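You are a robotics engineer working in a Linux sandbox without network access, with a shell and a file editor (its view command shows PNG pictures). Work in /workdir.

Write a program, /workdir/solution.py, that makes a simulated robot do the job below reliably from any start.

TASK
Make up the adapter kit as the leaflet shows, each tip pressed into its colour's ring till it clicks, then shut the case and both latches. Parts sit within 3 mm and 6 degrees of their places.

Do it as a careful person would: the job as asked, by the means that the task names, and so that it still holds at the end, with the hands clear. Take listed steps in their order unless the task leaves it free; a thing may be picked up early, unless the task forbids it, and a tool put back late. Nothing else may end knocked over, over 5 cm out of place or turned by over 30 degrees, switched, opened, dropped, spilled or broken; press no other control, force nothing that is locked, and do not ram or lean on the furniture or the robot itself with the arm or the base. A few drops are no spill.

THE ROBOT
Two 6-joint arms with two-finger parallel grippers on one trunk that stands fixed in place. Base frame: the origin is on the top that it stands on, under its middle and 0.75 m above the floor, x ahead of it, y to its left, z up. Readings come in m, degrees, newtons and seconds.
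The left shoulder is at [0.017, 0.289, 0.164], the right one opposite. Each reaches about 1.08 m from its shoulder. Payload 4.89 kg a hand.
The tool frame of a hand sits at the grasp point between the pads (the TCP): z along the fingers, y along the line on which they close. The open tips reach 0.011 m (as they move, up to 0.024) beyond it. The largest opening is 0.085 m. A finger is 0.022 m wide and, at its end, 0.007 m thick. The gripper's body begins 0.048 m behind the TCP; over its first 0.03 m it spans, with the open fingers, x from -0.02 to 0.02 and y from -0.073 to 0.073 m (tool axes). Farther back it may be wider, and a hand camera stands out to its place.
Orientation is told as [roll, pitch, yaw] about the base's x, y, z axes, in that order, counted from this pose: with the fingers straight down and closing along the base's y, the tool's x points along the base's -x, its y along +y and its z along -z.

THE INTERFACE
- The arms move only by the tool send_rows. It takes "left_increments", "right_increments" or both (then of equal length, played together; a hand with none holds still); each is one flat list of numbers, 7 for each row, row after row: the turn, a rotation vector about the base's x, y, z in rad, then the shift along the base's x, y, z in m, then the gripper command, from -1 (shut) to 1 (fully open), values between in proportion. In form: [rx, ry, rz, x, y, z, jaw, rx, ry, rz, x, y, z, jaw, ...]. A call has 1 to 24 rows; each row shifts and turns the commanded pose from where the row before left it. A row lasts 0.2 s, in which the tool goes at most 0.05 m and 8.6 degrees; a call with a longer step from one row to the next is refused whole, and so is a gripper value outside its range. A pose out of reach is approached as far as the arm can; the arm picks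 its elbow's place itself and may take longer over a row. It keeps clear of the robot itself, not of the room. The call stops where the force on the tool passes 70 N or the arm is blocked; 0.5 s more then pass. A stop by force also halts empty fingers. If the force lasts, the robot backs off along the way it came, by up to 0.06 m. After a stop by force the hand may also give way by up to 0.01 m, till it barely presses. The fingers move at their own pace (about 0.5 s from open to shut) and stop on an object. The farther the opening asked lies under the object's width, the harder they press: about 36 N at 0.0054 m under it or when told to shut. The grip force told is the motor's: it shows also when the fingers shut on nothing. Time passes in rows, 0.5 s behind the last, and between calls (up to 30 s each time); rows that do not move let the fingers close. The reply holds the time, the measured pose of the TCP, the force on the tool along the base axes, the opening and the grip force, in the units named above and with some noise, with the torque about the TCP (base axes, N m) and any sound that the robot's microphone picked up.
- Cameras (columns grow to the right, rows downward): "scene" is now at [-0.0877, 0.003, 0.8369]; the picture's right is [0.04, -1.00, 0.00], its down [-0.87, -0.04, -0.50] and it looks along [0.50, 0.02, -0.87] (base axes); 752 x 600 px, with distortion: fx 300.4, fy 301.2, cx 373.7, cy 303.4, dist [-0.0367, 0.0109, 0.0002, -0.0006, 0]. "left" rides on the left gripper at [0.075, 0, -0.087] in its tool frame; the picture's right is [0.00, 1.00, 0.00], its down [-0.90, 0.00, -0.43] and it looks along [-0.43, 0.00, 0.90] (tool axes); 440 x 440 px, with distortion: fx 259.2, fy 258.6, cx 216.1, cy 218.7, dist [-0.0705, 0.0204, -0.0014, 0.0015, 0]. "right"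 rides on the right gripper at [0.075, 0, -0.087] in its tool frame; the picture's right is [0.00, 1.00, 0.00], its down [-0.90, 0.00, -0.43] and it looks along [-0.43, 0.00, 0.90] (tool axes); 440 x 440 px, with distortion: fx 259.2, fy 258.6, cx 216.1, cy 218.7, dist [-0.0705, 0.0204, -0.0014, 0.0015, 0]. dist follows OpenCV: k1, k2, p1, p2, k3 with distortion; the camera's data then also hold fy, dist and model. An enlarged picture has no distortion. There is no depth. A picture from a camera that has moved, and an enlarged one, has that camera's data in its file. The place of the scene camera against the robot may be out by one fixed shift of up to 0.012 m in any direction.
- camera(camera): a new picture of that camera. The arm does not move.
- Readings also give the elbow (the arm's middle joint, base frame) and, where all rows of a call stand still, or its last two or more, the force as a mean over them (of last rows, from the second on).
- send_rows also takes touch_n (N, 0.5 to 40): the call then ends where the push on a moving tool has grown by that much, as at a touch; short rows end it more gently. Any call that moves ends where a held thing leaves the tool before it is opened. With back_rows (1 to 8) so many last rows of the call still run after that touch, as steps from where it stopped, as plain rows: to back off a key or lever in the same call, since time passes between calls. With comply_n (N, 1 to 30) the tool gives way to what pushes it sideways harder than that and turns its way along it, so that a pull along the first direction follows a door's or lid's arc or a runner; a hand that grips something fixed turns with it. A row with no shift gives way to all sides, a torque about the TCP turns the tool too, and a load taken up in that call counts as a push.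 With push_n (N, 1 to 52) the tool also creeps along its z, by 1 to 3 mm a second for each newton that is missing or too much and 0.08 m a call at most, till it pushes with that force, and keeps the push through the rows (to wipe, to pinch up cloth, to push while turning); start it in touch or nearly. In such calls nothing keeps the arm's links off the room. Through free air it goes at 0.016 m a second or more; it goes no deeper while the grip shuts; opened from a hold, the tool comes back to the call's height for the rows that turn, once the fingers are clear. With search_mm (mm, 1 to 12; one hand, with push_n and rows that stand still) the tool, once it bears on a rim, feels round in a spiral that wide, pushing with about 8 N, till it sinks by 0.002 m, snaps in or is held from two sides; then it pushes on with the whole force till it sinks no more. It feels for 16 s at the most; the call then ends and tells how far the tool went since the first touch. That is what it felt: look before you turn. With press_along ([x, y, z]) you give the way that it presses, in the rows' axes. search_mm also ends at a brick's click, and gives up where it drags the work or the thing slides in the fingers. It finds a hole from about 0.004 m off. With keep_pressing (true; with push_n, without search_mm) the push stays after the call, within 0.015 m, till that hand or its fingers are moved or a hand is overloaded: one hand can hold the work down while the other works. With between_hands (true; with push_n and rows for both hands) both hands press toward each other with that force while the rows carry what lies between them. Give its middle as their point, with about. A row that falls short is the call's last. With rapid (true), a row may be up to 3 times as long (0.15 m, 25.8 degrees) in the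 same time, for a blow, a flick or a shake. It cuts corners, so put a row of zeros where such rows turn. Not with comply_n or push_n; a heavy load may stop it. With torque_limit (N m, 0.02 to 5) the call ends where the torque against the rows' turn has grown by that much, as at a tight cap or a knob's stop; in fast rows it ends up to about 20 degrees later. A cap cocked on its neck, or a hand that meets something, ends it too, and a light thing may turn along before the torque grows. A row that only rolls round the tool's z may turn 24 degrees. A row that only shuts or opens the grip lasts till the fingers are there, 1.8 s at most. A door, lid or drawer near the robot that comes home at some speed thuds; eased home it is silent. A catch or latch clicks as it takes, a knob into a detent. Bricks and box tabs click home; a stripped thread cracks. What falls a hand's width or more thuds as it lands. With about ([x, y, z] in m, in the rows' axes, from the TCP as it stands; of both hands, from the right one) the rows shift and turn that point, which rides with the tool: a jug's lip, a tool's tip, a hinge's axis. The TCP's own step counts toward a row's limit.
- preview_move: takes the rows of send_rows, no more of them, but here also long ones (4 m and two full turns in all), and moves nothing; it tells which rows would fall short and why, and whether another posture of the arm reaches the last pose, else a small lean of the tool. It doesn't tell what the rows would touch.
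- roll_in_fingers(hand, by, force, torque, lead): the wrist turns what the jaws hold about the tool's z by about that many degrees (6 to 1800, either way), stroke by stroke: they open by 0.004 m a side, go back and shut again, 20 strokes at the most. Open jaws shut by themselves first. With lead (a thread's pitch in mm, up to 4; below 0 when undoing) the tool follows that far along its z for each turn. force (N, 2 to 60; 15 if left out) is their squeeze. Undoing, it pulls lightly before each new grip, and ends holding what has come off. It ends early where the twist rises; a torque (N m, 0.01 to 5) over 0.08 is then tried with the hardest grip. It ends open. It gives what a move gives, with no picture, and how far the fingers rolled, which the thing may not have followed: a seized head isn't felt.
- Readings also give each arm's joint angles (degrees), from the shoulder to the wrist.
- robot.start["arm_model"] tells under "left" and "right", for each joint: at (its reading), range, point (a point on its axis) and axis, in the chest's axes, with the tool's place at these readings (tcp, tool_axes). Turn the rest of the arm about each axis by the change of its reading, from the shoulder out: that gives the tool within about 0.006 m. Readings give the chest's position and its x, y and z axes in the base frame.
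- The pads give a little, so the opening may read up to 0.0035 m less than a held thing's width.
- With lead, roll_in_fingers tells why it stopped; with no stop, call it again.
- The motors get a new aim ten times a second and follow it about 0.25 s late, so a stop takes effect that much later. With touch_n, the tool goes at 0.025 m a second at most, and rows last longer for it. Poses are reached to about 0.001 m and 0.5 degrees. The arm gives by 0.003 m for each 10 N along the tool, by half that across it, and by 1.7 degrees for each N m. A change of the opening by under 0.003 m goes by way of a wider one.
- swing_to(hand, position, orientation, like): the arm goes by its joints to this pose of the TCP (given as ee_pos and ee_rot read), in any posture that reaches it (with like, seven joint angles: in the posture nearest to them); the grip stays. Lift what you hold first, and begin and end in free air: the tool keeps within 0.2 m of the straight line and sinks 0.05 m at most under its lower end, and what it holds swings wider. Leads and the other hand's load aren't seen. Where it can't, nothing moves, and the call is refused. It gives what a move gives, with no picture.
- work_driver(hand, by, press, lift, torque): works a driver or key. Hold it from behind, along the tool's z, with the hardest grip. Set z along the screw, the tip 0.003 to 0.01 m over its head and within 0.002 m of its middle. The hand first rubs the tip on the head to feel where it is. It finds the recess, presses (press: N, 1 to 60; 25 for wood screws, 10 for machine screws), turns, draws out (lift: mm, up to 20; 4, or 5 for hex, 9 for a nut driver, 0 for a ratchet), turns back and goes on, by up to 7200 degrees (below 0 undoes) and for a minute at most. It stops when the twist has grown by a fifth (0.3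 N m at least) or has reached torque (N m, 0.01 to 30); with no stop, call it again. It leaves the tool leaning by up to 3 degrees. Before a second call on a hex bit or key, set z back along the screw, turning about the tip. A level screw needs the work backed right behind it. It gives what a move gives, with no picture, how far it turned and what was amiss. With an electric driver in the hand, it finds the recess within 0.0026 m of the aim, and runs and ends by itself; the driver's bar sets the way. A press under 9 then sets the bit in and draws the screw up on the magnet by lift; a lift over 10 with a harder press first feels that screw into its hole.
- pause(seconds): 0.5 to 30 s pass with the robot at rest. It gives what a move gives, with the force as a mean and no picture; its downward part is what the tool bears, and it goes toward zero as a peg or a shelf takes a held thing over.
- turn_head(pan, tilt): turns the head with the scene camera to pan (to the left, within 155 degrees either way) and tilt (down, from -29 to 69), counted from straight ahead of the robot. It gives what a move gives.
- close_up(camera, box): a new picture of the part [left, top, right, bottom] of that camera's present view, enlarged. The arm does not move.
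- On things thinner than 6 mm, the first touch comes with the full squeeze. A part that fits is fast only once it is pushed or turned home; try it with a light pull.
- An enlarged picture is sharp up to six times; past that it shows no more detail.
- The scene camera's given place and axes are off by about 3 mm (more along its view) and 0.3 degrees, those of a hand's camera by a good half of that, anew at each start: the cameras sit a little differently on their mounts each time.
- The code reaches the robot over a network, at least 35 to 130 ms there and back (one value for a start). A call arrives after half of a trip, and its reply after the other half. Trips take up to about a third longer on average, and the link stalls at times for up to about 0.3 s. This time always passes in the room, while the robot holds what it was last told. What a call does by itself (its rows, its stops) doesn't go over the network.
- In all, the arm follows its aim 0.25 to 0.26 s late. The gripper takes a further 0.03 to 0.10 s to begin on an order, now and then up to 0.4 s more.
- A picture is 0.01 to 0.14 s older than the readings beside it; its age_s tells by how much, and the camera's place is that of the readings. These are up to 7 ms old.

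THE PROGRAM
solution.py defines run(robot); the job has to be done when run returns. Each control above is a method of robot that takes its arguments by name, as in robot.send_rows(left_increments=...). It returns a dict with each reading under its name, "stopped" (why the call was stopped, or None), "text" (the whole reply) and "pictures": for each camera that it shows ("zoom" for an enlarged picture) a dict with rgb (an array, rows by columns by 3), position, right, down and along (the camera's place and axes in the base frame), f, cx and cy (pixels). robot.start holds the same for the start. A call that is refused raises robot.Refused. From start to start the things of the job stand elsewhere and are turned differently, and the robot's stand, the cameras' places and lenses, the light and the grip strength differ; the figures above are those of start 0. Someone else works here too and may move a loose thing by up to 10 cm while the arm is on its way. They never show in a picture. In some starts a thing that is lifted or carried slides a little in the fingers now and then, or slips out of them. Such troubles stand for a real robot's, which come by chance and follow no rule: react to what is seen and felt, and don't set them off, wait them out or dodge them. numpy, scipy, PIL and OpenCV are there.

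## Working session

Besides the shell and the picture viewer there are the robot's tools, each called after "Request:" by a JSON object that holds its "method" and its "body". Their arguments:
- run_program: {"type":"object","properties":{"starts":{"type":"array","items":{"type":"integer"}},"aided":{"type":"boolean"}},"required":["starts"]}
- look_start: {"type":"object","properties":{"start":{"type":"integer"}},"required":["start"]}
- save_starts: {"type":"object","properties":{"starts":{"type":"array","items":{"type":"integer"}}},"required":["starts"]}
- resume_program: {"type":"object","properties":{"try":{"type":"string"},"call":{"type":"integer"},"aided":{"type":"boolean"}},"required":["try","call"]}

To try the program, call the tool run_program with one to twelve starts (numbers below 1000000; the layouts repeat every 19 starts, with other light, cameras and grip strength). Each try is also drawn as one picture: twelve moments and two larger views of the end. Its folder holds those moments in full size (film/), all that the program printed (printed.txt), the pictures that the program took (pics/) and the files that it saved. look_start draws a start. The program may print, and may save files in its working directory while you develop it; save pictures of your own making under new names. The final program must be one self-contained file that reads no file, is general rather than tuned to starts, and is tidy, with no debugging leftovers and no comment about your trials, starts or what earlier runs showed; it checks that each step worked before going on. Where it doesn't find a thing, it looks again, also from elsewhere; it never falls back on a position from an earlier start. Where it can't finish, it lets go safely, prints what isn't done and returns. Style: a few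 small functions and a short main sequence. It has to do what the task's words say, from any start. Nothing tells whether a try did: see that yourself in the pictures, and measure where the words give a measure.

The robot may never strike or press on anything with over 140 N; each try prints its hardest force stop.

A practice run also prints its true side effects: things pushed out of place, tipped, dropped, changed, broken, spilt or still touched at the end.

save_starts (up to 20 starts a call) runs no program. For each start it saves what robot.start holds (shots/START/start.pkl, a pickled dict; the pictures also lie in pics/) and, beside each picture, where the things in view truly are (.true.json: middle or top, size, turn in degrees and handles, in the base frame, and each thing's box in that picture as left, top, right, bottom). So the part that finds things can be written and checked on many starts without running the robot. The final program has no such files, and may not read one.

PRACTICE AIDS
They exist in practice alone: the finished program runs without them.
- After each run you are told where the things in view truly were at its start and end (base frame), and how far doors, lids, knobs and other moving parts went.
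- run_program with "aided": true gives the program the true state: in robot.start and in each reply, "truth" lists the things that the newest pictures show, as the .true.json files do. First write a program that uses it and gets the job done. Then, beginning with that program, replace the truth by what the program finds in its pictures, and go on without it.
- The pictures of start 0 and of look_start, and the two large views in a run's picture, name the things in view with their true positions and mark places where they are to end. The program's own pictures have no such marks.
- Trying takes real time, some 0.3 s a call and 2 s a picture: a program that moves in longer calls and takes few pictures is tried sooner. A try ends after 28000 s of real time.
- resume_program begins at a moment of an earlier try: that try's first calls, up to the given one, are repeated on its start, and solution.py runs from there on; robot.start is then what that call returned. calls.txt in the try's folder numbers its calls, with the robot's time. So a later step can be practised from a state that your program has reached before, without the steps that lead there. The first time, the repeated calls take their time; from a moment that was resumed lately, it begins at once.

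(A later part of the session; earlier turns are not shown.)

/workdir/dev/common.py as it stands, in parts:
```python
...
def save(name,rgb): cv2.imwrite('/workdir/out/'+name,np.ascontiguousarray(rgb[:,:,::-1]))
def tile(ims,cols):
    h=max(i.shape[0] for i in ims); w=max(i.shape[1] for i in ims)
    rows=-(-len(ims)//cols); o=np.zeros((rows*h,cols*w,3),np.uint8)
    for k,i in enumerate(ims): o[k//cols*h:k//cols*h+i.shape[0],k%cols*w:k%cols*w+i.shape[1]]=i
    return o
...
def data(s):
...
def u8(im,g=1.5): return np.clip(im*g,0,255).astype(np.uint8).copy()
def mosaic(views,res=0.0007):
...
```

```bash
cd /workdir/dev; cat src/30_vision.py src/32_fit.py
```

```text
# ---------------------------------------------------------------- pictures

def camera_pose(picture):
    T = shift(*picture["position"])
    T[:3, :3] = np.transpose([picture["right"], picture["down"], picture["along"]])
    return T


class View:
    """A picture without distortion, and the camera that took it."""

    def __init__(self, rgb, pose, f, centre, covers=()):
        self.rgb, self.pose, self.f, self.centre = np.float32(rgb), pose, f, np.array(centre)
        self.covers = list(covers)  # boxes that were in the way then
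        self.white, self.apart, self.bright, self.blurred, self.likes = None, None, None, {}, {}

    @property
    def eye(self):
        return self.pose[:3, 3]

    @property
    def middle(self):
        return np.array(self.rgb.shape[1::-1]) / 2

    def project(self, points):
        seen = (np.asarray(points) - self.eye) @ self.pose[:3, :3]
        return self.f * seen[..., :2] / np.maximum(seen[..., 2:], 0.01) + self.centre

    def ray(self, pixel):
        way = self.pose[:3, :3] @ np.r_[(pixel - self.centre) / self.f, 1]
        return way / np.linalg.norm(way)

    def at_height(self, pixel, z):
        way = self.ray(pixel)
        return self.eye + way * (z - self.eye[2]) / way[2]

    def inside(self, pixels, border=2):
        return ((pixels > border) & (pixels < np.array(self.rgb.shape[1::-1]) - 1 - border)).all(-1)

    def pixel_size(self, point):
        return (point - self.eye) @ self.pose[:3, 2] / self.f

    def smoothed(self, step):
        """The picture in a logarithmic scale, smooth enough to be sampled every so many pixels."""
        level = int(round(2 * np.log2(step)))
        if level not in self.blurred:
            self.blurred[level] = cv2.GaussianBlur(np.log(self.rgb + 25), (0, 0), 0.3 + 0.5 * 2 ** (level / 2))
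        return self.blurred[level]

    def sample(self, pixels, image=None):
        image = self.rgb if image is None else image
        return cv2.remap(image, np.float32(pixels), None, cv2.INTER_LINEAR, borderMode=cv2.BORDER_REPLICATE)


class Camera:
    """Takes enlarged pictures, and knows how it truly sits on its mount."""

    def __init__(self, robot, name):
        self.robot, self.name, self.offset, self.error = robot, name, np.zeros(3), np.eye(4)
        picture = robot.camera(camera=name)["pictures"][name]
        self.whole = View(picture["rgb"], camera_pose(picture), picture["f"], (picture["cx"], picture["cy"]))

    def shoot(self, pose, points, covers=()):
        """A picture that holds these points, with the camera at this pose."""
        self.whole.pose = pose
        pixels, size = self.whole.project(points), np.array(self.whole.rgb.shape[1::-1])
        span = size * np.clip((np.ptp(pixels, axis=0) / size).max(), 1 / 6, 1)
        corner = np.clip((pixels.min(0) + pixels.max(0) - span) / 2, 0, size - span)
        part = [int(v) for v in np.r_[corner, corner + span].round()]
        picture = self.robot.close_up(camera=self.name, box=part)["pictures"]["zoom"]
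        return View(picture["rgb"], shift(*-self.offset) @ camera_pose(picture) @ self.error, picture["f"],
                    (picture["cx"] - 0.5, picture["cy"] - 0.5), covers)


# ---------------------------------------------------------------- fitting shapes to pictures

def outline(shape, pose, view, pitch, covers=()):
    """Points on the visible outlines of a shape, their normals in the picture, and their pieces' numbers."""
    points, normals, owners = [], [], []
    for number, piece in enumerate(shape.pieces):
        pixels = view.project(apply(pose, piece))
        order = cv2.convexHull(np.float32(pixels), returnPoints=False)[:, 0]
        order = np.r_[order, order[0]]
        sides = np.diff(pixels[order], axis=0)
        lengths = np.linalg.norm(sides, axis=1) + 1e-9
        ends = np.cumsum(lengths)
        along = np.arange(0.5, ends[-1] * view.pixel_size(pose[:3, 3]) / pitch) * pitch / view.pixel_size(pose[:3, 3])
        side = np.minimum(np.searchsorted(ends, along), len(ends) - 1)
        back = ((ends[side] - along) / lengths[side])[:, None]
        points.append(piece[order[side]] * back + piece[order[side + 1]] * (1 - back))
        normals.append((sides / lengths[:, None])[side, ::-1] * [1, -1])
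        owners.append(np.full(len(side), number))
    points, normals, owners = np.vstack(points), np.vstack(normals), np.concatenate(owners)
    placed = apply(pose, points)
    seen = view.inside(view.project(placed)) & ~hidden(view.eye, placed, view.covers + list(covers))
    seen &= ~shape.hides(apply(inverse(pose), view.eye), points)
    return points[seen], normals[seen], owners[seen]


def nearest_edges(view, pixels, normals, reach):
    """For each pixel, how far along its normal the likeliest edge lies, and how clear that edge is."""
    step = max(reach / 10, 0.7)
    offsets = np.arange(-13, 14) * step
    image = view.smoothed(step)
    colours = view.sample(pixels[:, None] + normals[:, None] * offsets[:, None], image)
    across = view.sample(pixels[:, None] + normals[:, None] * offsets[:, None]
                         + (normals[:, ::-1] * [1, -1] * 2 * step)[:, None], image) - colours
    slope = np.linalg.norm(colours[:, 2:] - colours[:, :-2], axis=2)
    slope = np.maximum(slope - 0.7 * np.linalg.norm(across, axis=2)[:, 1:-1], 0)
    before, here, after = slope[:, :-2], slope[:, 1:-1], slope[:, 2:]
    liking = np.sqrt(here) * (here >= before) * (here > after) * np.exp(-(offsets[2:-2] / reach) ** 2)
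    rows, best = np.arange(len(pixels)), liking.argmax(1)
    before, here, after = before[rows, best], here[rows, best], after[rows, best]
    finer = np.clip((after - before) / (2 * (2 * here - before - after) + 1e-9), -0.5, 0.5)
    return offsets[2:-2][best] + finer * step, here ** 2 / (here ** 2 + 0.06 ** 2) * (liking[rows, best] > 0)


def fit(shape, views, poses, spread, reaches, covers=()):
    """Bring the shape's outlines onto the edges in the views.

    poses(v) gives its pose in each view for the unknowns v, which are expected within their spread.
    Returns v, and for each view the share of the outline that lies on an edge.
    """
    v, spread = np.zeros(len(spread)), np.array(spread)
    pitch = max(np.linalg.norm(np.ptp(shape.points, axis=0)) / 70, 0.8 * MM)
    for reach in reaches:
        marks = []
        for view, pose in zip(views, poses(v)):
            points, normals, _ = outline(shape, pose, view, pitch, covers)
            size = view.pixel_size(pose[:3, 3])
            pixels, span = view.project(apply(pose, points)), max(reach * MM / size, 2.0)
            offsets, clear = nearest_edges(view, pixels, normals, span) if len(points) else (np.zeros(0),) * 2
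            marks.append((points, normals, pixels + normals * offsets[:, None], clear, span / 3))

        def misses(u):
            return [((view.project(apply(pose, points)) - edges) * normals).sum(1) / tolerance
                    for view, pose, (points, normals, edges, _, tolerance) in zip(views, poses(u), marks)]

        start = np.concatenate(misses(v))
        slopes = np.transpose([(np.concatenate(misses(v + 0.01 * d)) - start) * 100 for d in np.diag(spread)])
        clear, move = np.concatenate([mark[3] for mark in marks]), np.zeros(len(v))
        for width in (9, 3, 1, 1):
            weights = 0.1 * clear / (1 + (start + slopes @ move) ** 2 / width) ** 2
            move = -np.linalg.solve((slopes.T * weights) @ slopes + np.eye(len(v)),
                                    (slopes.T * weights) @ start + v / spread)
        v = v + move * spread
    return v, [(mark[3] * np.exp(-miss ** 2 / 2)).sum() / (len(miss) + 5) for mark, miss in zip(marks, misses(v))]


FLAT = (0.02, 0.02, 1e-6, 1e-6, 1e-6, 0.2)  # it lies flat at a known height
FREE = (0.02, 0.02, 0.02, 0.4, 0.4, 0.4)


def refine(shape, pose, views, spread=FREE, reaches=(3, 2, 1.3, 0.8, 0.6), covers=()):
    """The pose near the given one that suits the views best, and how well it suits each."""
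    v, shares = fit(shape, views, lambda u: [changed(pose, u)] * len(views), spread, reaches, covers)
    return changed(pose, v), shares
```

```bash
cd /workdir/dev; cat src/34_find.py src/40_motion.py
```

```text
# ---------------------------------------------------------------- recognising things

def likeness(view, paint):
    """How much each pixel looks like this paint, from 0 to 1. "grey" is any grey, "white" is more so if bright."""
    if paint not in view.likes:
        view.likes[paint] = compare(view, paint)
    return view.likes[paint]


def compare(view, paint):
    if view.apart is None:
        blur = max(0.4 * MM / view.pixel_size(view.at_height(view.middle, 0)), 0.8)
        rgb = cv2.GaussianBlur(view.rgb, (0, 0), blur) / np.float32(view.white) + 0.01
        hue, view.bright = rgb / rgb.sum(2, keepdims=True), rgb.max(2)
        view.apart = {name: np.linalg.norm(hue - np.float32(colour) / sum(colour), axis=2)
                      for name, colour in PAINT.items() if name != "black"}
    own = {"black": ["white"], "grey": ["white"], "wood": ["wood", "shade"]}.get(paint, [paint])
    near = np.min([view.apart[name] for name in own], axis=0)
    other = np.min([image for name, image in view.apart.items() if name not in own], axis=0)
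    like = ramp(other / (near + other + 1e-6), 0.35, 0.7)
    if paint == "black":
        return ramp(near, 0.2, 0.1) * ramp(view.bright, 0.7, 0.45)
    if paint == "white":
        return like * (0.55 * ramp(view.bright, 0.3, 0.6) + 0.45 * ramp(view.bright, 1.0, 1.5))
    return like


def ramp(values, zero, one):
    return np.clip((values - zero) / (one - zero), 0, 1)


def silhouette(view, solids, grow=0.0):
    """Where these convex point sets show in the view."""
    mask = np.zeros(view.rgb.shape[:2], np.uint8)
    for points in solids:
        hull = cv2.convexHull(np.int32(view.project(points).clip(-9999, 9999).round()))
        cv2.fillConvexPoly(mask, hull, 1)
        if grow:
            cv2.polylines(mask, [hull], True, 1, int(2 * grow / view.pixel_size(points[0])) + 1)
    return mask > 0


def match(view, image, drawing, z, pitch, yaws, method=cv2.TM_CCORR):
    """The score and pose of the best place in the image for a drawing of something flat at height z."""
    corners = np.array([view.at_height(2 * view.middle * c, z) for c in ((0, 0), (1, 0), (1, 1), (0, 1))])
    centre = view.at_height(view.middle, z)
    corners = centre + (corners - centre).clip(-0.6, 0.6)
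    image = cv2.GaussianBlur(np.float32(image), (0, 0), pitch / view.pixel_size(centre) / 2)
    square, found = np.float32([[0, 0], [20, 0], [20, 20], [0, 20]]), []
    for yaw in yaws:
        turned, half = apply(turn("z", -yaw), corners), (np.array(drawing.shape[1::-1]) - 1) / 2
        frame = turn("z", yaw) @ shift(*turned.min(0) - np.r_[half * pitch / 2, 0])
        size = np.maximum(np.ptp(turned, axis=0)[:2] / pitch + half, 2 * half + 1).astype(int)
        near = apply(inverse(frame), centre)[:2] / pitch + square
        warp = cv2.getPerspectiveTransform(np.float32(view.project(apply(frame, np.c_[near * pitch, [0] * 4]))), np.float32(near))
        top = cv2.warpPerspective(image, warp, tuple(size))
        _, score, _, at = cv2.minMaxLoc(cv2.matchTemplate(top, drawing, method))
        found.append((score, frame @ shift(*(at + half) * pitch)))
    return max(found, key=lambda f: f[0])


def patch(length, width, pitch, moat=3, band=6):
    """A drawing that scores 1 on a rectangle of this size (mm) with nothing like it around."""
    reach = [int((side / 2 + moat + band) * MM / pitch) for side in (width, length)]
    y, x = np.mgrid[-reach[0]:reach[0] + 1, -reach[1]:reach[1] + 1] * pitch / MM
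    out = np.maximum(abs(x) - length / 2, abs(y) - width / 2)
    return np.float32((out <= 0) / (out <= 0).sum() - (out > moat) / (out > moat).sum())


def find_case(view, yaws=range(0, 360, 4)):
    """The case's pose, with its origin on the table under the middle of the rings, and how well it fits."""
    drawing = np.full((11, 91, 3), 90, np.float32)
    for colour, x in RINGS.items():
        cv2.circle(drawing, (int((45 + x / 3) * 16), 80), 55, [90 * c for c in PAINT[colour]], -1, cv2.LINE_8, 4)
    _, pose = match(view, view.rgb, drawing, FOAM * MM, 3 * MM, yaws, cv2.TM_CCOEFF_NORMED)
    pose, (share,) = refine(RING_ROW, shift(z=-FOAM * MM) @ pose, [view], FLAT, (6, 4, 2.5, 1.5, 1))
    return pose, share


def foam_colour(view, case):
    between = [[x + 13, y, FOAM] for x in list(RINGS.values())[:-1] for y in (-8, 8)]
    pixels = view.project(apply(case, np.array(between) * MM))
    return np.median(view.sample(pixels[view.inside(pixels)][None])[0], axis=0)


def crossing(views, pixels):
    """The point nearest to the rays through these pixels, and how far it is from them."""
    across = [np.eye(3) - np.outer(way, way) for way in (v.ray(p) for v, p in zip(views, pixels))]
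    point = np.linalg.solve(sum(across), sum(a @ v.eye for a, v in zip(across, views)))
    return point, max(np.linalg.norm(a @ (point - v.eye)) for a, v in zip(across, views))


def guesses(shape, views, masks, near, turns):
    """For each turn, the pose at which the shape covers the masks best; the best ones first."""
    pitch = np.linalg.norm(np.ptp(shape.points, axis=0)) / 36
    small = []
    for view, mask in zip(views, masks):
        scale = view.pixel_size(near) / pitch
        image = cv2.resize(np.float32(mask), None, fx=scale, fy=scale, interpolation=cv2.INTER_AREA)
        small.append(View(np.pad(image, 20), view.pose, view.f * scale, (view.centre + 0.5) * scale + 19.5))
    found = []
    for rotation in turns:
        pose, pixels, scores = shift(*near) @ rotation, [], []
        for view in small:
            origin = view.project(near)
            stencil = View(np.zeros((51, 51)), view.pose, view.f, view.centre - origin + 25)
            inner = silhouette(stencil, [apply(pose, piece) for piece in shape.pieces if np.ptp(piece, axis=0).min() > 7 * MM])
            outer = ndimage.binary_dilation(inner, iterations=3) & ~inner
            response = cv2.filter2D(view.rgb, -1, inner / inner.sum() - 0.7 * outer / outer.sum())
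            y, x = np.indices(response.shape)
            _, score, _, at = cv2.minMaxLoc(response - (np.hypot(x - origin[0], y - origin[1]) * pitch / 0.05) ** 4)
            pixels.append(np.array(at))
            scores.append(score)
        point, miss = crossing(small, pixels)
        found.append((np.mean(scores) - 10 * miss, shift(*point) @ rotation))
    return sorted(found, key=lambda f: -f[0])


def rests(name):
    """The turns in which a part may be met, as far as its outline tells them apart."""
    if name in TIPS:
        return [np.eye(4)] + [turn("z", yaw) @ turn("y", tilt) for tilt in (50, 90) for yaw in range(0, 360, 24)]
    if name in HEADS:
        leans = [(0, 0)] + [(way, tilt) for tilt, step in ((26, 45), (55, 30), (85, 30)) for way in range(0, 360, step)]
        return [turn("z", way) @ turn("y", tilt) @ turn("z", spin) for way, tilt in leans for spin in range(0, 90, 22)]
    return [turn("z", yaw) @ turn("x", roll) for yaw in range(0, 360 if name == "car plug" else 180, 10)
            for roll in ((0,) if name == "car plug" else (0, 90))]


def paint_of(name):
    return name if name in TIPS else "black" if name == "car plug" else "white"


def filled(shape, pose, view, image):
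    """The mean of the image over the shape's body."""
    inside = silhouette(view, [apply(pose, shape.pieces[0])])
    return image[inside].sum() / (inside.sum() + 1)


def rate(name, pose, views, covers):
    """How well the views bear out that this part is at this pose, from 0 to 1."""
    shape, hits = SHAPES[name], np.zeros((2, 2))
    for view in views:
        points, normals, owners = outline(shape, pose, view, 0.5 * MM, covers)
        if len(points):
            size = view.pixel_size(pose[:3, 3])
            offsets, clear = nearest_edges(view, view.project(apply(pose, points)), normals, max(0.7 * MM / size, 2))
            found = clear * np.exp(-(offsets * size / (0.45 * MM)) ** 2)
            hits += [[found[part].sum(), part.sum()] for part in (owners == 0, owners > 0)]
    edges = hits[:, 0] / (hits[:, 1] + 30)
    colour = np.mean([filled(shape, pose, view, likeness(view, paint_of(name))) for view in views])
    sunk = ramp(apply(pose, shape.points)[:, 2].min(), -4 * MM, -1.5 * MM)
    return edges[:len(shape.pieces)].mean() * min(colour / 0.35, 1) * sunk


def flats(shape, pose, within):
    """Poses near the given one in which the shape lies flat on something."""
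    axis = np.abs(pose[2, :3]).argmax()
    up = np.sign(pose[2, axis]) * pose[:3, axis]
    if np.ptp(shape.points[:, 0]) < 15 * MM and axis != 2:  # a tip lies on any side
        up = np.array([0, 0, 1]) - pose[2, 2] * pose[:3, 2]
    axle, angle = np.cross(up, [0, 0, 1]) + 1e-12, angle_between(up, [0, 0, 1])
    pose = changed(pose, np.r_[0, 0, 0, axle / np.linalg.norm(axle) * np.radians(angle)])
    rises = np.array(LEVELS) * MM - apply(pose, shape.points)[:, 2].min()
    return [shift(z=rise) @ pose for rise in rises if abs(rise) < within * MM and angle < 3 * within]


Fit = collections.namedtuple("Fit", "score name pose spread")


def best(fits, count):
    return sorted(fits, key=lambda f: -f.score)[:count]


def recognise(name, views, near, covers=()):
    """The best fit of the part near this pose to two or more views, and its lead over other readings."""
    shape, masks = HEAD_BODY if name in HEADS else SHAPES[name], [likeness(view, paint_of(name)) for view in views]

    def attempt(name, start, spread, reaches=(3, 2, 1.3, 0.8)):
        pose, shares = refine(SHAPES.get(name, shape), start, views, spread, reaches, covers)
        score = rate(name, pose, views, covers) if name else np.mean(shares)
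        return Fit(score * (1.1 if spread is FLAT else 1), name, pose, spread)

    def variants(starts):
        if name not in HEADS:
            ends = [np.eye(4)] + [turn("y", 180)] * (name in TIPS)
            return [attempt(name, pose @ T, spread, (4, 3, 2, 1.3, 0.8)) for pose, spread in starts for T in ends]
        bodies = best([attempt(None, *start, (4, 3, 2, 1.3, 0.8)) for start in starts], 3)
        turns = [turn("x", flip) @ turn("z", spin) for flip in (0, 180) for spin in (0, 90, 180, 270)]
        return [attempt(head, body.pose @ T, body.spread) for body in bodies for T in turns for head in HEADS
                if (head in ("UK", "AU") or T[:2, 0].sum() > 0)
                and apply(body.pose @ T, SHAPES[head].points)[:, 2].min() > -6 * MM]

    guessed = [near] + [pose for _, pose in guesses(shape, views, masks, near[:3, 3], rests(name))]
    level = [near] + [pose for pose in guessed[1:] if abs(pose[2, :3]).max() > 0.99]
    fits, chance = [], np.random.default_rng(len(views))
    jolts = np.repeat([np.ptp(shape.points, axis=0).max() / 30, 0.07], 3)
    for k in range(3):
        fits += variants([(pose, FREE) for pose in guessed[7 * k:7 * k + 7]]
                         + [(flat, FLAT) for pose in level[3 * k:3 * k + 3] for flat in flats(shape, pose, 7)])
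        for _ in range(3):
            fits += [attempt(f.name, changed(f.pose, chance.normal(size=6) * np.minimum(f.spread, jolts)), f.spread)
                     for f in best(fits, 3)]
        if any(f.score > 0.56 for f in fits):
            break
    for f in best(fits, 1):
        fits += [attempt(f.name, flat, FLAT, (2, 1.3, 0.8, 0.6)) for flat in flats(SHAPES[f.name], f.pose, 3)]
    top, *others = best(fits + [Fit(0, name, near, FREE)] * 2, len(fits) + 2)
    rivals = [f.score for f in others if f.name != top.name or misfit(top.name, f.pose, top.pose)[1] > 45]
    return top, top.score - max(rivals, default=0)


# ---------------------------------------------------------------- moving the arms

class Arm:
    def __init__(self, robot, side, world):
        self.robot, self.side, self.world = robot, side, world
        self.read(robot.start)
        self.aim, self.jaw, self.held = self.pose, self.opening, None
        self.camera = Camera(robot, side)
        self.camera.offset = self.camera.whole.eye - apply(self.pose, LENS)
        self.lens = inverse(self.pose) @ shift(*-self.camera.offset) @ self.camera.whole.pose

    def read(self, reply):
        self.pose = shift(*reply[self.side + "_ee_pos"])
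        self.pose[:3, :3] = Rotation.from_euler("xyz", reply[self.side + "_ee_rot"], degrees=True).as_matrix()
        self.pose = self.pose @ DOWN
        self.opening, self.force = reply[self.side + "_opening"], np.array(reply[self.side + "_wrist_force"])
        joints = arm_joints(self.side, self.pose, slack=12)
        self.joints = self.joints if joints is None else joints

    def play(self, poses, **options):
        """Go through the poses, one row each; False if the arm did not get to the last."""
        self.heard = ""
        for first in range(0, len(poses), 24):
            part = poses[first:first + 24]
            steps = [change(a, b) for a, b in zip([self.aim] + part, part)]
            rows = [float(x) for v in steps for x in (*v[3:], *v[:3], np.clip(self.jaw / 0.0425 - 1, -1, 1))]
            reply = self.robot.send_rows(**{self.side + "_increments": rows}, **options)
            self.read(reply)
            self.heard += "".join(line for line in reply["text"].splitlines() if "heard" in line)
            if reply["stopped"] or gap(self.pose, part[-1])[0] > 6 * MM:
                self.aim = self.pose
                return False
            self.aim = changed(part[-1], 0.3 * np.any(steps) * change(part[-1], self.pose))  # most of a miss is chance
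        return True

    def line(self, goal, step=0.04, **options):
        distance, angle = gap(self.aim, goal)
        count = int(max(distance / step, angle / 8)) + 1
        way = change(self.aim, goal)
        return self.play([changed(self.aim, way * (k + 1) / count) for k in range(count)], **options)

    def grip(self, opening):
        self.jaw = opening
        self.play([self.aim])

    def slack(self, joints, other, boxes, whole=True):
        """How much more room than it needs the arm has in this posture."""
        T, upper, fore, wrist, gripper = arm_spheres(self.side, joints)
        hand = np.vstack([wrist, gripper])
        if whole:
            ends = beads([0, -self.jaw / 2, 0.01], [0, self.jaw / 2, 0.01], 0.018)
            wrist = np.vstack([hand, carried(T, np.vstack([ends, self.load]))])
        free = np.vstack([fore, wrist])
        every = np.vstack([upper, fore, hand])
        return min(spacing(hand, upper) - 0.05, spacing(every, POLE) - 0.015, spacing(every, other) - 0.06,
                   (self.world.room(free[:, :3], boxes) - free[:, 3]).min() - 0.015,
                   (distances(upper[-16:, :3], boxes) - upper[-16:, 3]).min() - 0.02)

    def other(self, parked=False):
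        """Spheres for the other arm."""
        arm = next(a for a in self.world.arms if a is not self)
        return np.vstack(arm_spheres(arm.side, PARKED if parked else arm.joints)[1:])

    def between(self, a, b):
        """Postures from a to b that are one row apart."""
        poses = [arm_frames(self.side, q)[0] for q in np.linspace(a, b, 9)]
        widest = max(max(d / 0.044, angle / 7.6) for d, angle in map(gap, poses, poses[1:]))
        return list(np.linspace(a, b, int(8 * widest) + 2)[1:])

    def route(self, goal):
        """The shortest clear way to the goal posture, by way of raised ones if need be."""
        other, boxes = self.other(), self.world.boxes()
        raised = [arm_joints(self.side, shift(z=rise) @ arm_frames(self.side, q)[0] @ shift(z=-back))
                  for q in (self.joints, goal) for rise, back in ((0.04, 0), (0.1, 0), (0.2, 0), (0.03, 0.1))]
        stops = [self.joints, goal, PARKED, np.r_[PARKED[:5], goal[5]]] + [q for q in raised if q is not None]
        ends = [min(self.slack(q, other, boxes) - 0.002, 0) for q in stops[:2]] + [0] * len(stops)

        @functools.lru_cache(None)
        def clear(i, j):
            return all(self.slack(q, other, boxes) >= min(ends[i], ends[j]) for q in self.between(stops[i], stops[j]))

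        ways = [(0, *middle, 1) for n in range(4) for middle in itertools.permutations(range(2, len(stops)), n)]
        for way in sorted(ways, key=lambda w: sum(effort(stops[i], stops[j]) for i, j in zip(w, w[1:]))):
            if all(map(clear, way, way[1:])):
                return [q for i, j in zip(way, way[1:]) for q in self.between(stops[i], stops[j])]
        raise Trouble("no clear way for the %s arm" % self.side)

    def travel(self, goal):
        """Go to a posture through free air, with the other arm out of the way."""
        for arm in self.world.arms:
            if arm is not self and goal is not PARKED:
                arm.park()
        if not self.play([arm_frames(self.side, q)[0] for q in self.route(goal)]):
            raise Trouble("the %s arm was stopped on its way" % self.side)

    def park(self):
        if effort(self.joints, PARKED) > 5:
            self.travel(PARKED)

    def shoot(self, points):
        covers = [(self.pose @ frame, half + MM) for frame, half in finger_boxes(self.opening)]
        return self.camera.shoot(self.pose @ self.lens, points, covers)

    def viewpoint(self, points, earlier=(), away=0.1):
        """The cost and posture of a good look at the points, from another side than the earlier views."""
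        middle, other, boxes, options = points.mean(0), self.other(parked=True), self.world.boxes(), []
        tall = [b for b in boxes if b[0][2, 3] > 0.06]
        for yaw, (pitch, roll), more in itertools.product(range(0, 360, 30), LEANS, (0, 0.06, 0.14)):
            T = shift(*middle) @ turn("z", yaw) @ turn("y", pitch) @ turn("x", roll) @ DOWN @ shift(z=-away - more)
            joints, eye = arm_joints(self.side, T), (T @ self.lens)[:3, 3]
            if joints is not None:
                apart = min([angle_between(eye - middle, view.eye - middle) for view in earlier], default=90)
                steep = angle_between(eye - middle, [0, 0, 1])
                cost = effort(self.joints, joints) + 12 * max(38 - apart, 0) + 1500 * more + 4 * max(steep - 30, 0)
                options.append((cost, joints, eye))
        for cost, joints, eye in sorted(options, key=lambda o: o[0]):
            if hidden(eye, points, tall).mean() < 0.15 and self.slack(joints, other, boxes) > 0:
                return cost, joints
        return np.inf, None


LEANS = [(0, 0), (20, 0), (-15, 0), (0, 22), (0, -22), (42, 0), (20, 35), (20, -35)]


def effort(a, b):
    return np.linalg.norm((a - b) * [1.5, 1.5, 1.2, 0.7, 0.7, 0.4])
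```

```bash
cd /workdir/dev; ps aux | grep -v grep | grep python; cat common.py mkcal.py build.sh; cat tails/collect.py; ls ../out | head -50; ls ..
```

```text
import numpy as np, cv2, pickle, json, glob, os
def load_start(s):
    return pickle.load(open(f'/workdir/shots/{s}/start.pkl','rb'))
def truth(s):
    t={}
    for c in ['scene','left','right']:
        for x in json.load(open(f'/workdir/shots/{s}/pics/000_{c}.true.json'))['things']: t[x['name']]=x
    return t
def load_pic(path):
    p=json.load(open(path.replace('.png','.json')))
    for k in ['position','right','down','along','dist']:
        if k in p: p[k]=np.array(p[k])
    p['rgb']=cv2.imread(path)[:,:,::-1].copy()
    return p
def project(p,P):
    P=np.asarray(P,float)-p['position']
    z=P@p['along']; x=P@p['right']/z; y=P@p['down']/z
    if p.get('dist') is not None:
        k1,k2,p1,p2,k3=p['dist']; r2=x*x+y*y; g=1+k1*r2+k2*r2*r2+k3*r2**3
        x,y=x*g+2*p1*x*y+p2*(r2+2*x*x), y*g+p1*(r2+2*y*y)+2*p2*x*y
    return np.stack([p['f']*x+p['cx'],p.get('fy',p['f'])*y+p['cy']],-1)-0.5
def ortho(p,x0,x1,y0,y1,res,z=0):
    xs=np.arange(x1,x0,-res); ys=np.arange(y1,y0,-res)
    X,Y=np.meshgrid(xs,ys,indexing='ij')
    uv=project(p,np.stack([X,Y,np.full_like(X,z)],-1)).astype(np.float32)
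    return cv2.remap(p['rgb'],uv[...,0],uv[...,1],cv2.INTER_CUBIC)
def save(name,rgb): cv2.imwrite('/workdir/out/'+name,np.ascontiguousarray(rgb[:,:,::-1]))
def tile(ims,cols):
    h=max(i.shape[0] for i in ims); w=max(i.shape[1] for i in ims)
    rows=-(-len(ims)//cols); o=np.zeros((rows*h,cols*w,3),np.uint8)
    for k,i in enumerate(ims): o[k//cols*h:k//cols*h+i.shape[0],k%cols*w:k%cols*w+i.shape[1]]=i
    return o
from scipy.spatial.transform import Rotation as Rot
def fix(p,x):
    A=np.stack([p['right'],p['down'],p['along']],1); q=dict(p)
    q['position']=p['position']+A@x[:3]; B=A@Rot.from_rotvec(x[3:6]).as_matrix()
    q['right'],q['down'],q['along']=B.T; return q
def runpic(r,i): return load_pic(glob.glob(f'/workdir/runs/{r:03d}_*/pics/{i:03d}_*.png')[0])
def plane(p,o,ex,ey,x0,x1,y0,y1,res,gain=1.5,grid=10,lines=True):
    "view on plane o+X ex+Y ey (mm) with a grid"
    xs=np.arange(x0,x1,res); ys=np.arange(y1,y0,-res); X,Y=np.meshgrid(xs,ys)
    P=np.array(o)+X[...,None]*np.array(ex)/1000+Y[...,None]*np.array(ey)/1000
    uv=project(p,P).astype(np.float32)
    im=cv2.remap(p['rgb'],uv[...,0],uv[...,1],cv2.INTER_CUBIC)
    if not grid: return im
    im=np.clip(im*gain,0,255).astype(np.uint8).copy()
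    for k in range(int(np.ceil(x0/grid))*grid,int(x1),grid):
        u=int(round((k-x0)/res)); im[::(6 if lines else 9999),u:u+1]=(255,0,0); cv2.putText(im,str(k),(u-8,10),0,0.35,(255,255,0),1)
    for k in range(int(np.ceil(y0/grid))*grid,int(y1),grid):
        v=int(round((y1-k)/res)); im[v:v+1,::(6 if lines else 9999)]=(255,0,0); cv2.putText(im,str(k),(1,v+4),0,0.35,(255,255,0),1)
    return im
def data(s):
    import kit
    f=sorted(glob.glob(f'/workdir/runs/*_start{s}/**/data.pkl',recursive=True))[-1]
    D=pickle.load(open(f,'rb')); out={'truth':D.pop('truth')}; S=load_start(s)
    off={a:np.array(S['pictures'][a]['position'])-S[a+'_ee_pos']-Rot.from_euler('xyz',S[a+'_ee_rot'],degrees=True).apply([-0.075,0,0.0872]) for a in('left','right')}
    for k,vs in D.items():
        out[k]=[]
        for v in vs:
            w=kit.View(v['rgb'],v['pose'],v['f'],v['centre'],v['covers']); w.side=v.get('side'); out[k].append(w)
            if w.side: w.pose=kit.shift(*-off[w.side])@w.pose
    return out
def u8(im,g=1.5): return np.clip(im*g,0,255).astype(np.uint8).copy()
def mosaic(views,res=0.0007):
    from kit import shift,View
    eye=views[0].eye; pose=shift(*eye); pose[:3,:3]=[[0,-1,0],[-1,0,0],[0,0,-1]]
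    W,H=int(1.16/res),int(0.58/res)
    out=View(np.zeros((H,W,3)),pose,eye[2]/res,((0.58-eye[1])/res,(0.66-eye[0])/res))
    v,u=np.mgrid[:H,:W]; P=np.stack([0.66-v*res,0.58-u*res,0*u],-1)
    for b in (-6,0):
      for w in views:
        px=w.project(P); ok=w.inside(px,b); out.rgb[ok]=w.sample(px)[ok]
    return out
def draw(im,shape,pose,view,col=(255,0,255),k=1,pitch=0.0008):
    from kit import outline,apply
    p,n,o=outline(shape,pose,view,pitch)
    for u in (view.project(apply(pose,p))+0.5)*k-0.5:
        x,y=int(round(u[0])),int(round(u[1]))
        if 0<=x<im.shape[1] and 0<=y<im.shape[0]: im[y,x]=col
    return im
def caldata(s,mos=True):
    C=pickle.load(open('/workdir/dev/cal.pkl','rb'))[s]; D=data(s)
    for k,vs in D.items():
        if k not in('truth','scene'):
            for w in vs: w.pose=w.pose@C[w.side]; w.white=C['white_'+w.side]
    if mos: m=mosaic(D['scene']); m.pose=C['scene']; m.white=C['white_scene']; D['mosaic']=m
    D['case']=C['case_right']
    return D
NAME={'white power brick':'brick','tied white lead':'lead','black car plug':'car plug','round pin mains head':'EU','three pin mains head':'UK','flat pin mains head':'US','slant pin mains head':'AU',**{c+' barrel tip':c for c in 'white yellow orange red pink purple blue teal green black'.split()}}
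def paintimg(view):
    import kit
    M,b=kit.paints(view); im=np.zeros(view.rgb.shape,np.uint8)
    for k,m in M.items(): im[m]=np.clip(np.array(kit.PAINT[k])*140,0,255)
    return im
from common import *
from kit import *
out={}
for s in range(19):
    D=data(s); m=mosaic(D['scene']); P,sh0=find_case(m); E={}
    for side in ('left','right'):
        vs=D['cal_'+side]
        P0,sh1=find_case(vs[0],heading(P)+np.array([-2,0,2]))
        def poses(v): return [w.pose@inverse(twist(v[6:]))@inverse(w.pose)@changed(P0,v[:6]) for w in vs]
        v,sh=fit(RING_ROW,vs,poses,FLAT+(0.003,)*3+(0.005,)*3,(6,4,3,2,1.3,1,0.8))
        Q=changed(P0,v[:6]); E[side]=twist(v[6:]); E['case_'+side]=Q; E['white_'+side]=np.mean([foam_colour(w,p) for w,p in zip(vs,poses(v))],0)
        print(s,side,round(sh0,2),round(sh1,2),np.round(sh,2),[foam_colour(w,p).round().tolist() for w,p in zip(vs,poses(v))]) if min(sh)<.7 else print(s,side,(v[6:9]*1000).round(1),np.degrees(v[9:]).round(2),((apply(Q,[0,.062,0])-D["truth"]["kit case"]["centre"])[:2]*1000).round(1))
    E['white_scene']=foam_colour(m,P)
    def poses(v): return [m.pose@inverse(twist(v))@inverse(m.pose)@Q]
    m.pose=shift(*change(P,Q)[:3])@m.pose
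    v,sh=fit(RING_ROW,[m],poses,(0.008,)*3+(0.005,)*3,(3,2,1.3,1))
    E['scene']=m.pose@twist(v); out[s]=E
pickle.dump(out,open('/workdir/dev/cal.pkl','wb'))
#!/bin/bash
cd /workdir; cat dev/src/*.py > dev/kit.py; cp dev/kit.py solution.py
for t in "$@"; do cat dev/tails/$t.py >> solution.py; done
python3 -m py_compile solution.py

import pickle, time
class W:
    def room(s,p,boxes): return np.minimum.reduce([distances(p,boxes),p[:,2],0.72-p[:,0],0.72-np.abs(p[:,1])])
    def boxes(s): return s.b
def cube(c,h): return c+h*np.array(list(itertools.product((-1,1),repeat=3)))
def dump(v): return dict(rgb=v.rgb.astype(np.uint8),pose=v.pose,f=v.f,centre=v.centre,covers=v.covers)
def run(robot):
    w=W(); w.b=[box((470,700),(-700,700),(0,200))]
    w.arms=[Arm(robot,s,w) for s in ('left','right')]
    T={}
    def note(r):
        for t in r.get('truth',[]): T[t['name']]=t
    note(robot.start)
    for a in w.arms: a.park()
    cam=Camera(robot,'scene'); out={'scene':[]}
    r=robot.camera(camera='scene'); note(r)
    for x,y in itertools.product(((0.07,0.35),(0.35,0.66)),((-0.58,-0.19),(-0.19,0.19),(0.19,0.58))):
        out['scene'].append(dump(cam.shoot(cam.whole.pose,np.array([[a,b,0] for a in x for b in y]))))
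    c=T['kit case']; case=shift(*c['centre'][:2])@turn('z',c['yaw'])@shift(y=-0.0624)
    w.b=[box((545,700),(-700,700),(0,260)),box((500,700),(-700,700),(0,70)),box((-143,143),(-68,165),(0,50),case),box((-146,146),(0,198),(0,43),case@shift(0,0.1665,0.022)@turn('x',180-108)@shift(z=0)@turn('x',0)),box((100,480),(-500,500),(0,50))]
    w.b[3]=box((-146,146),(-198,0),(0,43),case@shift(0,0.1665,0.022)@turn('x',-108))
    def look(a,pts,n,away):
        vs=[]
        for k in range(n):
            cost,q=a.viewpoint(pts,vs,away)
            if q is None: print('no view',a.side,pts.mean(0)); break
            a.travel(q); vs.append(a.shoot(pts))
        return [dict(dump(v),side=a.side) for v in vs]
    rnd=np.random.default_rng(1)
    for a in w.arms:
        t0=time.time()
        out['cal_'+a.side]=look(a,apply(case,[[x,y,0.017] for x in (-0.135,0.135) for y in (-0.02,0.1)]),3,0.15)
        names=[n for n in T if 'case' not in n and (('head' in n or 'tip' in n)==(a.side=='right'))]
        for n in sorted(names,key=lambda n:T[n]['centre'][1]):
            t=T[n]
            if 'tip' in n and t['tilt']<5 and rnd.random()<0.6 and n.split()[0] not in('yellow','orange','white'): continue
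            h=0.036 if 'head' in n else 0.026 if 'tip' in n else 0.06
            try: out[n]=look(a,cube(np.array(t['centre']),h*np.array([1,1,0.4])),2,0.1)
            except Trouble as e: print(n,e)
        print(a.side,time.time()-t0)
    out['truth']=T
    pickle.dump(out,open('data.pkl','wb'))
a0.png
a1.png
a2.png
eval.txt
o.png
o2.png
sheet.png
__pycache__
dev
out
pics
runs
shots
solution.py
start0
```

```bash
cd /workdir/dev; cat evalrec.py; cat tails/touch.py; cat ../shots/9/pics/*scene*.true.json | head -c 3500
```

```text
import sys,time
from common import *
from kit import *
from multiprocessing import Pool
cv2.setNumThreads(1)
def one(s):
    D=caldata(s,0); out=[]; rng=np.random.default_rng(s)
    for k,n in NAME.items():
        if k not in D or len(D[k])<2 or (len(sys.argv)>1 and not any(a==n or (a=='head' and n in HEADS) or (a=='tip' and n in TIPS) for a in sys.argv[1:])): continue
        t=D['truth'][k]; t0=time.time()
        (sc,name,P,_),lead=recognise(n,D[k],shift(*np.array(t['centre'])+rng.normal(0,0.002 if n in('brick','lead') else 0.004,3))@turn('z',t['yaw']+rng.normal()*2 if n in('brick','lead') else 0))
        pts=SHAPES[name].points; c=apply(P,(pts.min(0)+pts.max(0))/2); tilt=angle_between(P[:3,2],[0,0,1])
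        alt=f'lead {lead:.2f}'
        out.append(dict(s=s,n=n,k=k,name=name,sc=sc,P=P,err=(c-t['centre'])*1000,tilt=tilt,tt=t['tilt'],yaw=heading(P),ty=t['yaw'],dt=time.time()-t0,alt=alt,low=apply(P,pts)[:,2].min()*1000))
    return out
if __name__=='__main__':
    R=sum(Pool(2).map(one,range(19),1),[]); pickle.dump(R,open('rec.pkl','wb'))
    for kind in ('brick','lead','car plug',HEADS,tuple(TIPS)):
        r=[x for x in R if x['n']==kind or (isinstance(kind,tuple) and x['n'] in kind)]
        if not r: continue
        e=np.array([x['err'] for x in r]); print(kind,len(r),'score',np.percentile([x['sc'] for x in r],[0,10,50]).round(2),'err med',np.median(e,0).round(1),'mad',np.median(abs(e-np.median(e,0)),0).round(1).tolist(),'t',np.mean([x['dt'] for x in r]).round(1))
        for x in r:
            dy=(x['yaw']-x['ty']+90)%180-90 if x['n'] in('brick','lead','EU','US') else (x['yaw']-x['ty']+180)%360-180
            if x['n'] in TIPS or x['tt']>5: dy=0
            if x['name']!=x['n'] or np.linalg.norm(x['err'])>2 or abs(x['tilt']-x['tt'])>4 or abs(dy)>2.5 or float(x['alt'][5:])<0.04: print('  ',x['s'],x['n'],x['name'],f"{x['sc']:.2f}",x['err'].round(1),f"tilt {x['tilt']:.0f}/{x['tt']} dy {dy:.0f}",x['alt'])

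import pickle, time
class W:
    def room(s,p,boxes): return np.minimum.reduce([distances(p,boxes),p[:,2],0.72-p[:,0],0.72-np.abs(p[:,1])])
    def boxes(s): return s.b
def dump(v): return dict(rgb=v.rgb.astype(np.uint8),pose=v.pose,f=v.f,centre=v.centre,covers=v.covers)
def run(robot):
    w=W(); w.b=[box((470,700),(-700,700),(0,200))]
    w.arms=[Arm(robot,s,w) for s in ('left','right')]
    T={t['name']:t for t in robot.start['truth']}
    for a in w.arms: a.park()
    c=T['kit case']; case=shift(*c['centre'][:2])@turn('z',c['yaw'])@shift(y=-0.062)
    w.b=[box((545,700),(-700,700),(0,260)),box((-146,146),(-198,0),(0,43),case@shift(0,0.1665,0.022)@turn('x',-108)),box((100,480),(-500,500),(0,40))]
    out={'case':case}
    for a in w.arms:
        vs=[]; pts=apply(case,[[x,y,0.018] for x in (-0.135,0.135) for y in (-0.02,0.02)])
        for yaw,p,r,d in ((0,0,0,.12),(110,0,0,.12),(-110,0,0,.12),(0,0,0,.22),(0,30,0,.14),(0,0,35,.14),(0,0,-35,.14),(0,-20,0,.14),(90,35,0,.14),(-90,35,0,.14),(90,-45,0,.14),(-90,-45,0,.14)):
            q=arm_joints(a.side,shift(*pts.mean(0))@turn('z',yaw)@turn('y',p)@turn('x',r)@DOWN@shift(z=-d))
            if q is None or a.slack(q,a.other(True),w.b)<0: continue
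            a.travel(q); r=robot.pause(seconds=0.5); a.read(r); v=a.shoot(pts); vs.append(dict(dump(v),side=a.side,tcp=a.pose,q=r[a.side+'_joint angles'],goal=q))
        out[a.side]=vs
        for op in (0.085,0.04,0):
            a.grip(op); out[a.side+str(op)]=dict(dump(a.shoot(apply(a.pose,[[0,s*(op/2+0.02),z] for s in(-1,1) for z in (-0.02,0.03)]))),tcp=a.pose,opening=a.opening)
        for yaw,p in ((90,0),(90,40),(90,-30),(-90,40)):
            P=case@shift(0,28*MM,0.019)@turn('z',90+yaw)@turn('y',p)@DOWN@shift(np.sign(p)*0.011,0,-0.0242)
            q=arm_joints(a.side,shift(z=0.06)@P)
            if q is None or a.slack(q,a.other(True),w.b[:2])<0: print('skip',yaw,p); continue
            a.travel(q); a.line(shift(z=0.008)@P)
            try: a.settle(shift(z=0.008)@P)
            except Trouble: print(a.text)
            ok=a.line(shift(z=-0.005)@P,step=0.001,touch_n=2)
            print(a.side,yaw,p,ok,((a.pose[2,3]-P[2,3])*1000).round(1),apply(a.pose,[[-.011,0,.0242],[.011,0,.0242]])[:,2].round(4)); a.line(shift(z=0.06)@P)
        if a.side=='left':
            P=case@shift(-20*MM,-110*MM,0.1)@turn('z',90)@DOWN
            a.travel(arm_joints(a.side,P)); a.line(shift(z=-0.05)@P); print(a.text, gap(a.pose,shift(z=-0.05)@P)); a.line(shift(z=-0.05)@P); print(a.text, gap(a.pose,shift(z=-0.05)@P)); a.line(P)
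        a.grip(0.085)
    pickle.dump(out,open('cal.pkl','wb'))
{"time_s": 0.0, "things": [{"name": "kit case", "centre": [0.275, 0.067, 0.011], "size": [0.29, 0.205, 0.022], "yaw": 165.0, "tilt": 0, "foot_top_z": [0.0, 0.022], "box": [285, 266, 398, 396]}, {"name": "white power brick", "centre": [0.425, 0.309, 0.019], "size": [0.11, 0.046, 0.03], "yaw": -88.0, "tilt": 0, "foot_top_z": [0.004, 0.034], "box": [231, 261, 273, 283]}, {"name": "tied white lead", "centre": [0.356, 0.304, 0.016], "size": [0.1, 0.034, 0.024], "yaw": -91.0, "tilt": 0, "foot_top_z": [0.004, 0.028], "box": [227, 288, 269, 304]}, {"name": "black car plug", "centre": [0.27, 0.336, 0.016], "size": [0.068, 0.023, 0.023], "yaw": 93.0, "tilt": 0, "foot_top_z": [0.004, 0.027], "box": [215, 322, 246, 334]}, {"name": "slant pin mains head", "centre": [0.451, -0.211, 0.028], "size": [0.038, 0.034, 0.037], "yaw": -69.0, "tilt": 31, "foot_top_z": [0.0, 0.056], "box": [449, 251, 462, 268]}, {"name": "round pin mains head", "centre": [0.383, -0.178, 0.041], "size": [0.038, 0.034, 0.049], "yaw": -90.0, "tilt": 0, "foot_top_z": [0.016, 0.065], "box": [445, 273, 452, 289]}, {"name": "flat pin mains head", "centre": [0.307, -0.409, 0.018], "size": [0.038, 0.034, 0.036], "yaw": 131.0, "tilt": 0, "foot_top_z": [0.0, 0.036], "box": [528, 301, 549, 321]}, {"name": "three pin mains head", "centre": [0.395, -0.391, 0.021], "size": [0.038, 0.034, 0.042], "yaw": -154.0, "tilt": 0, "foot_top_z": [0.0, 0.042], "box": [515, 271, 534, 290]}, {"name": "white barrel tip", "centre": [0.454, -0.375, 0.006], "size": [0.012, 0.012, 0.033], "yaw": 179.0, "tilt": 90, "foot_top_z": [0.0, 0.012], "box": [505, 259, 519, 264]}, {"name": "yellow barrel tip", "centre": [0.43, -0.443, 0.017], "size": [0.012, 0.012, 0.033], "yaw": -159.0, "tilt":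 0, "foot_top_z": [0.0, 0.033], "box": [538, 262, 547, 271]}, {"name": "orange barrel tip", "centre": [0.425, -0.106, 0.017], "size": [0.012, 0.012, 0.033], "yaw": 118.0, "tilt": 0, "foot_top_z": [0.0, 0.033]}, {"name": "red barrel tip", "centre": [0.465, -0.054, 0.017], "size": [0.012, 0.012, 0.033], "yaw": 119.0, "tilt": 0, "foot_top_z": [0.0, 0.033], "box": [389, 252, 394, 261]}, {"name": "purple barrel tip", "centre": [0.21, -0.22, 0.017], "size": [0.012, 0.012, 0.033], "yaw": -146.0, "tilt": 0, "foot_top_z": [0.0, 0.033], "box": [465, 344, 472, 352]}, {"name": "blue barrel tip", "centre": [0.201, -0.19, 0.017], "size": [0.012, 0.012, 0.033], "yaw": -77.0, "tilt": 0, "foot_top_z": [0.0, 0.033], "box": [452, 348, 459, 356]}, {"name": "teal barrel tip", "centre": [0.205, -0.27, 0.017], "size": [0.012, 0.012, 0.033], "yaw": -123.0, "tilt": 0, "foot_top_z": [0.0, 0.033], "box": [486, 345, 494, 354]}, {"name": "green barrel tip", "centre": [0.395, -0.11, 0.006], "size": [0.012, 0.012, 0.033], "yaw": 176.0, "tilt": 90, "foot_top_z": [-0.001, 0.013]}]}
```

```bash
cd /workdir/dev; rm -f ../out/o.png; cat > /tmp/m.py <<'E'
import sys; sys.path.insert(0,'/workdir/dev')
from common import *
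ims=[]
for s in map(int,sys.argv[1:]):
    D=data(s); m=mosaic(D['scene']); im=cv2.resize(u8(m.rgb,1.3),None,fx=0.58,fy=0.58,interpolation=cv2.INTER_AREA); cv2.putText(im,str(s),(5,25),0,1,(255,0,0),2); ims.append(im)
save('o.png',tile(ims,2))
E
python3 /tmp/m.py 0 3 7 9 12 15
```

```text
(no output)
```

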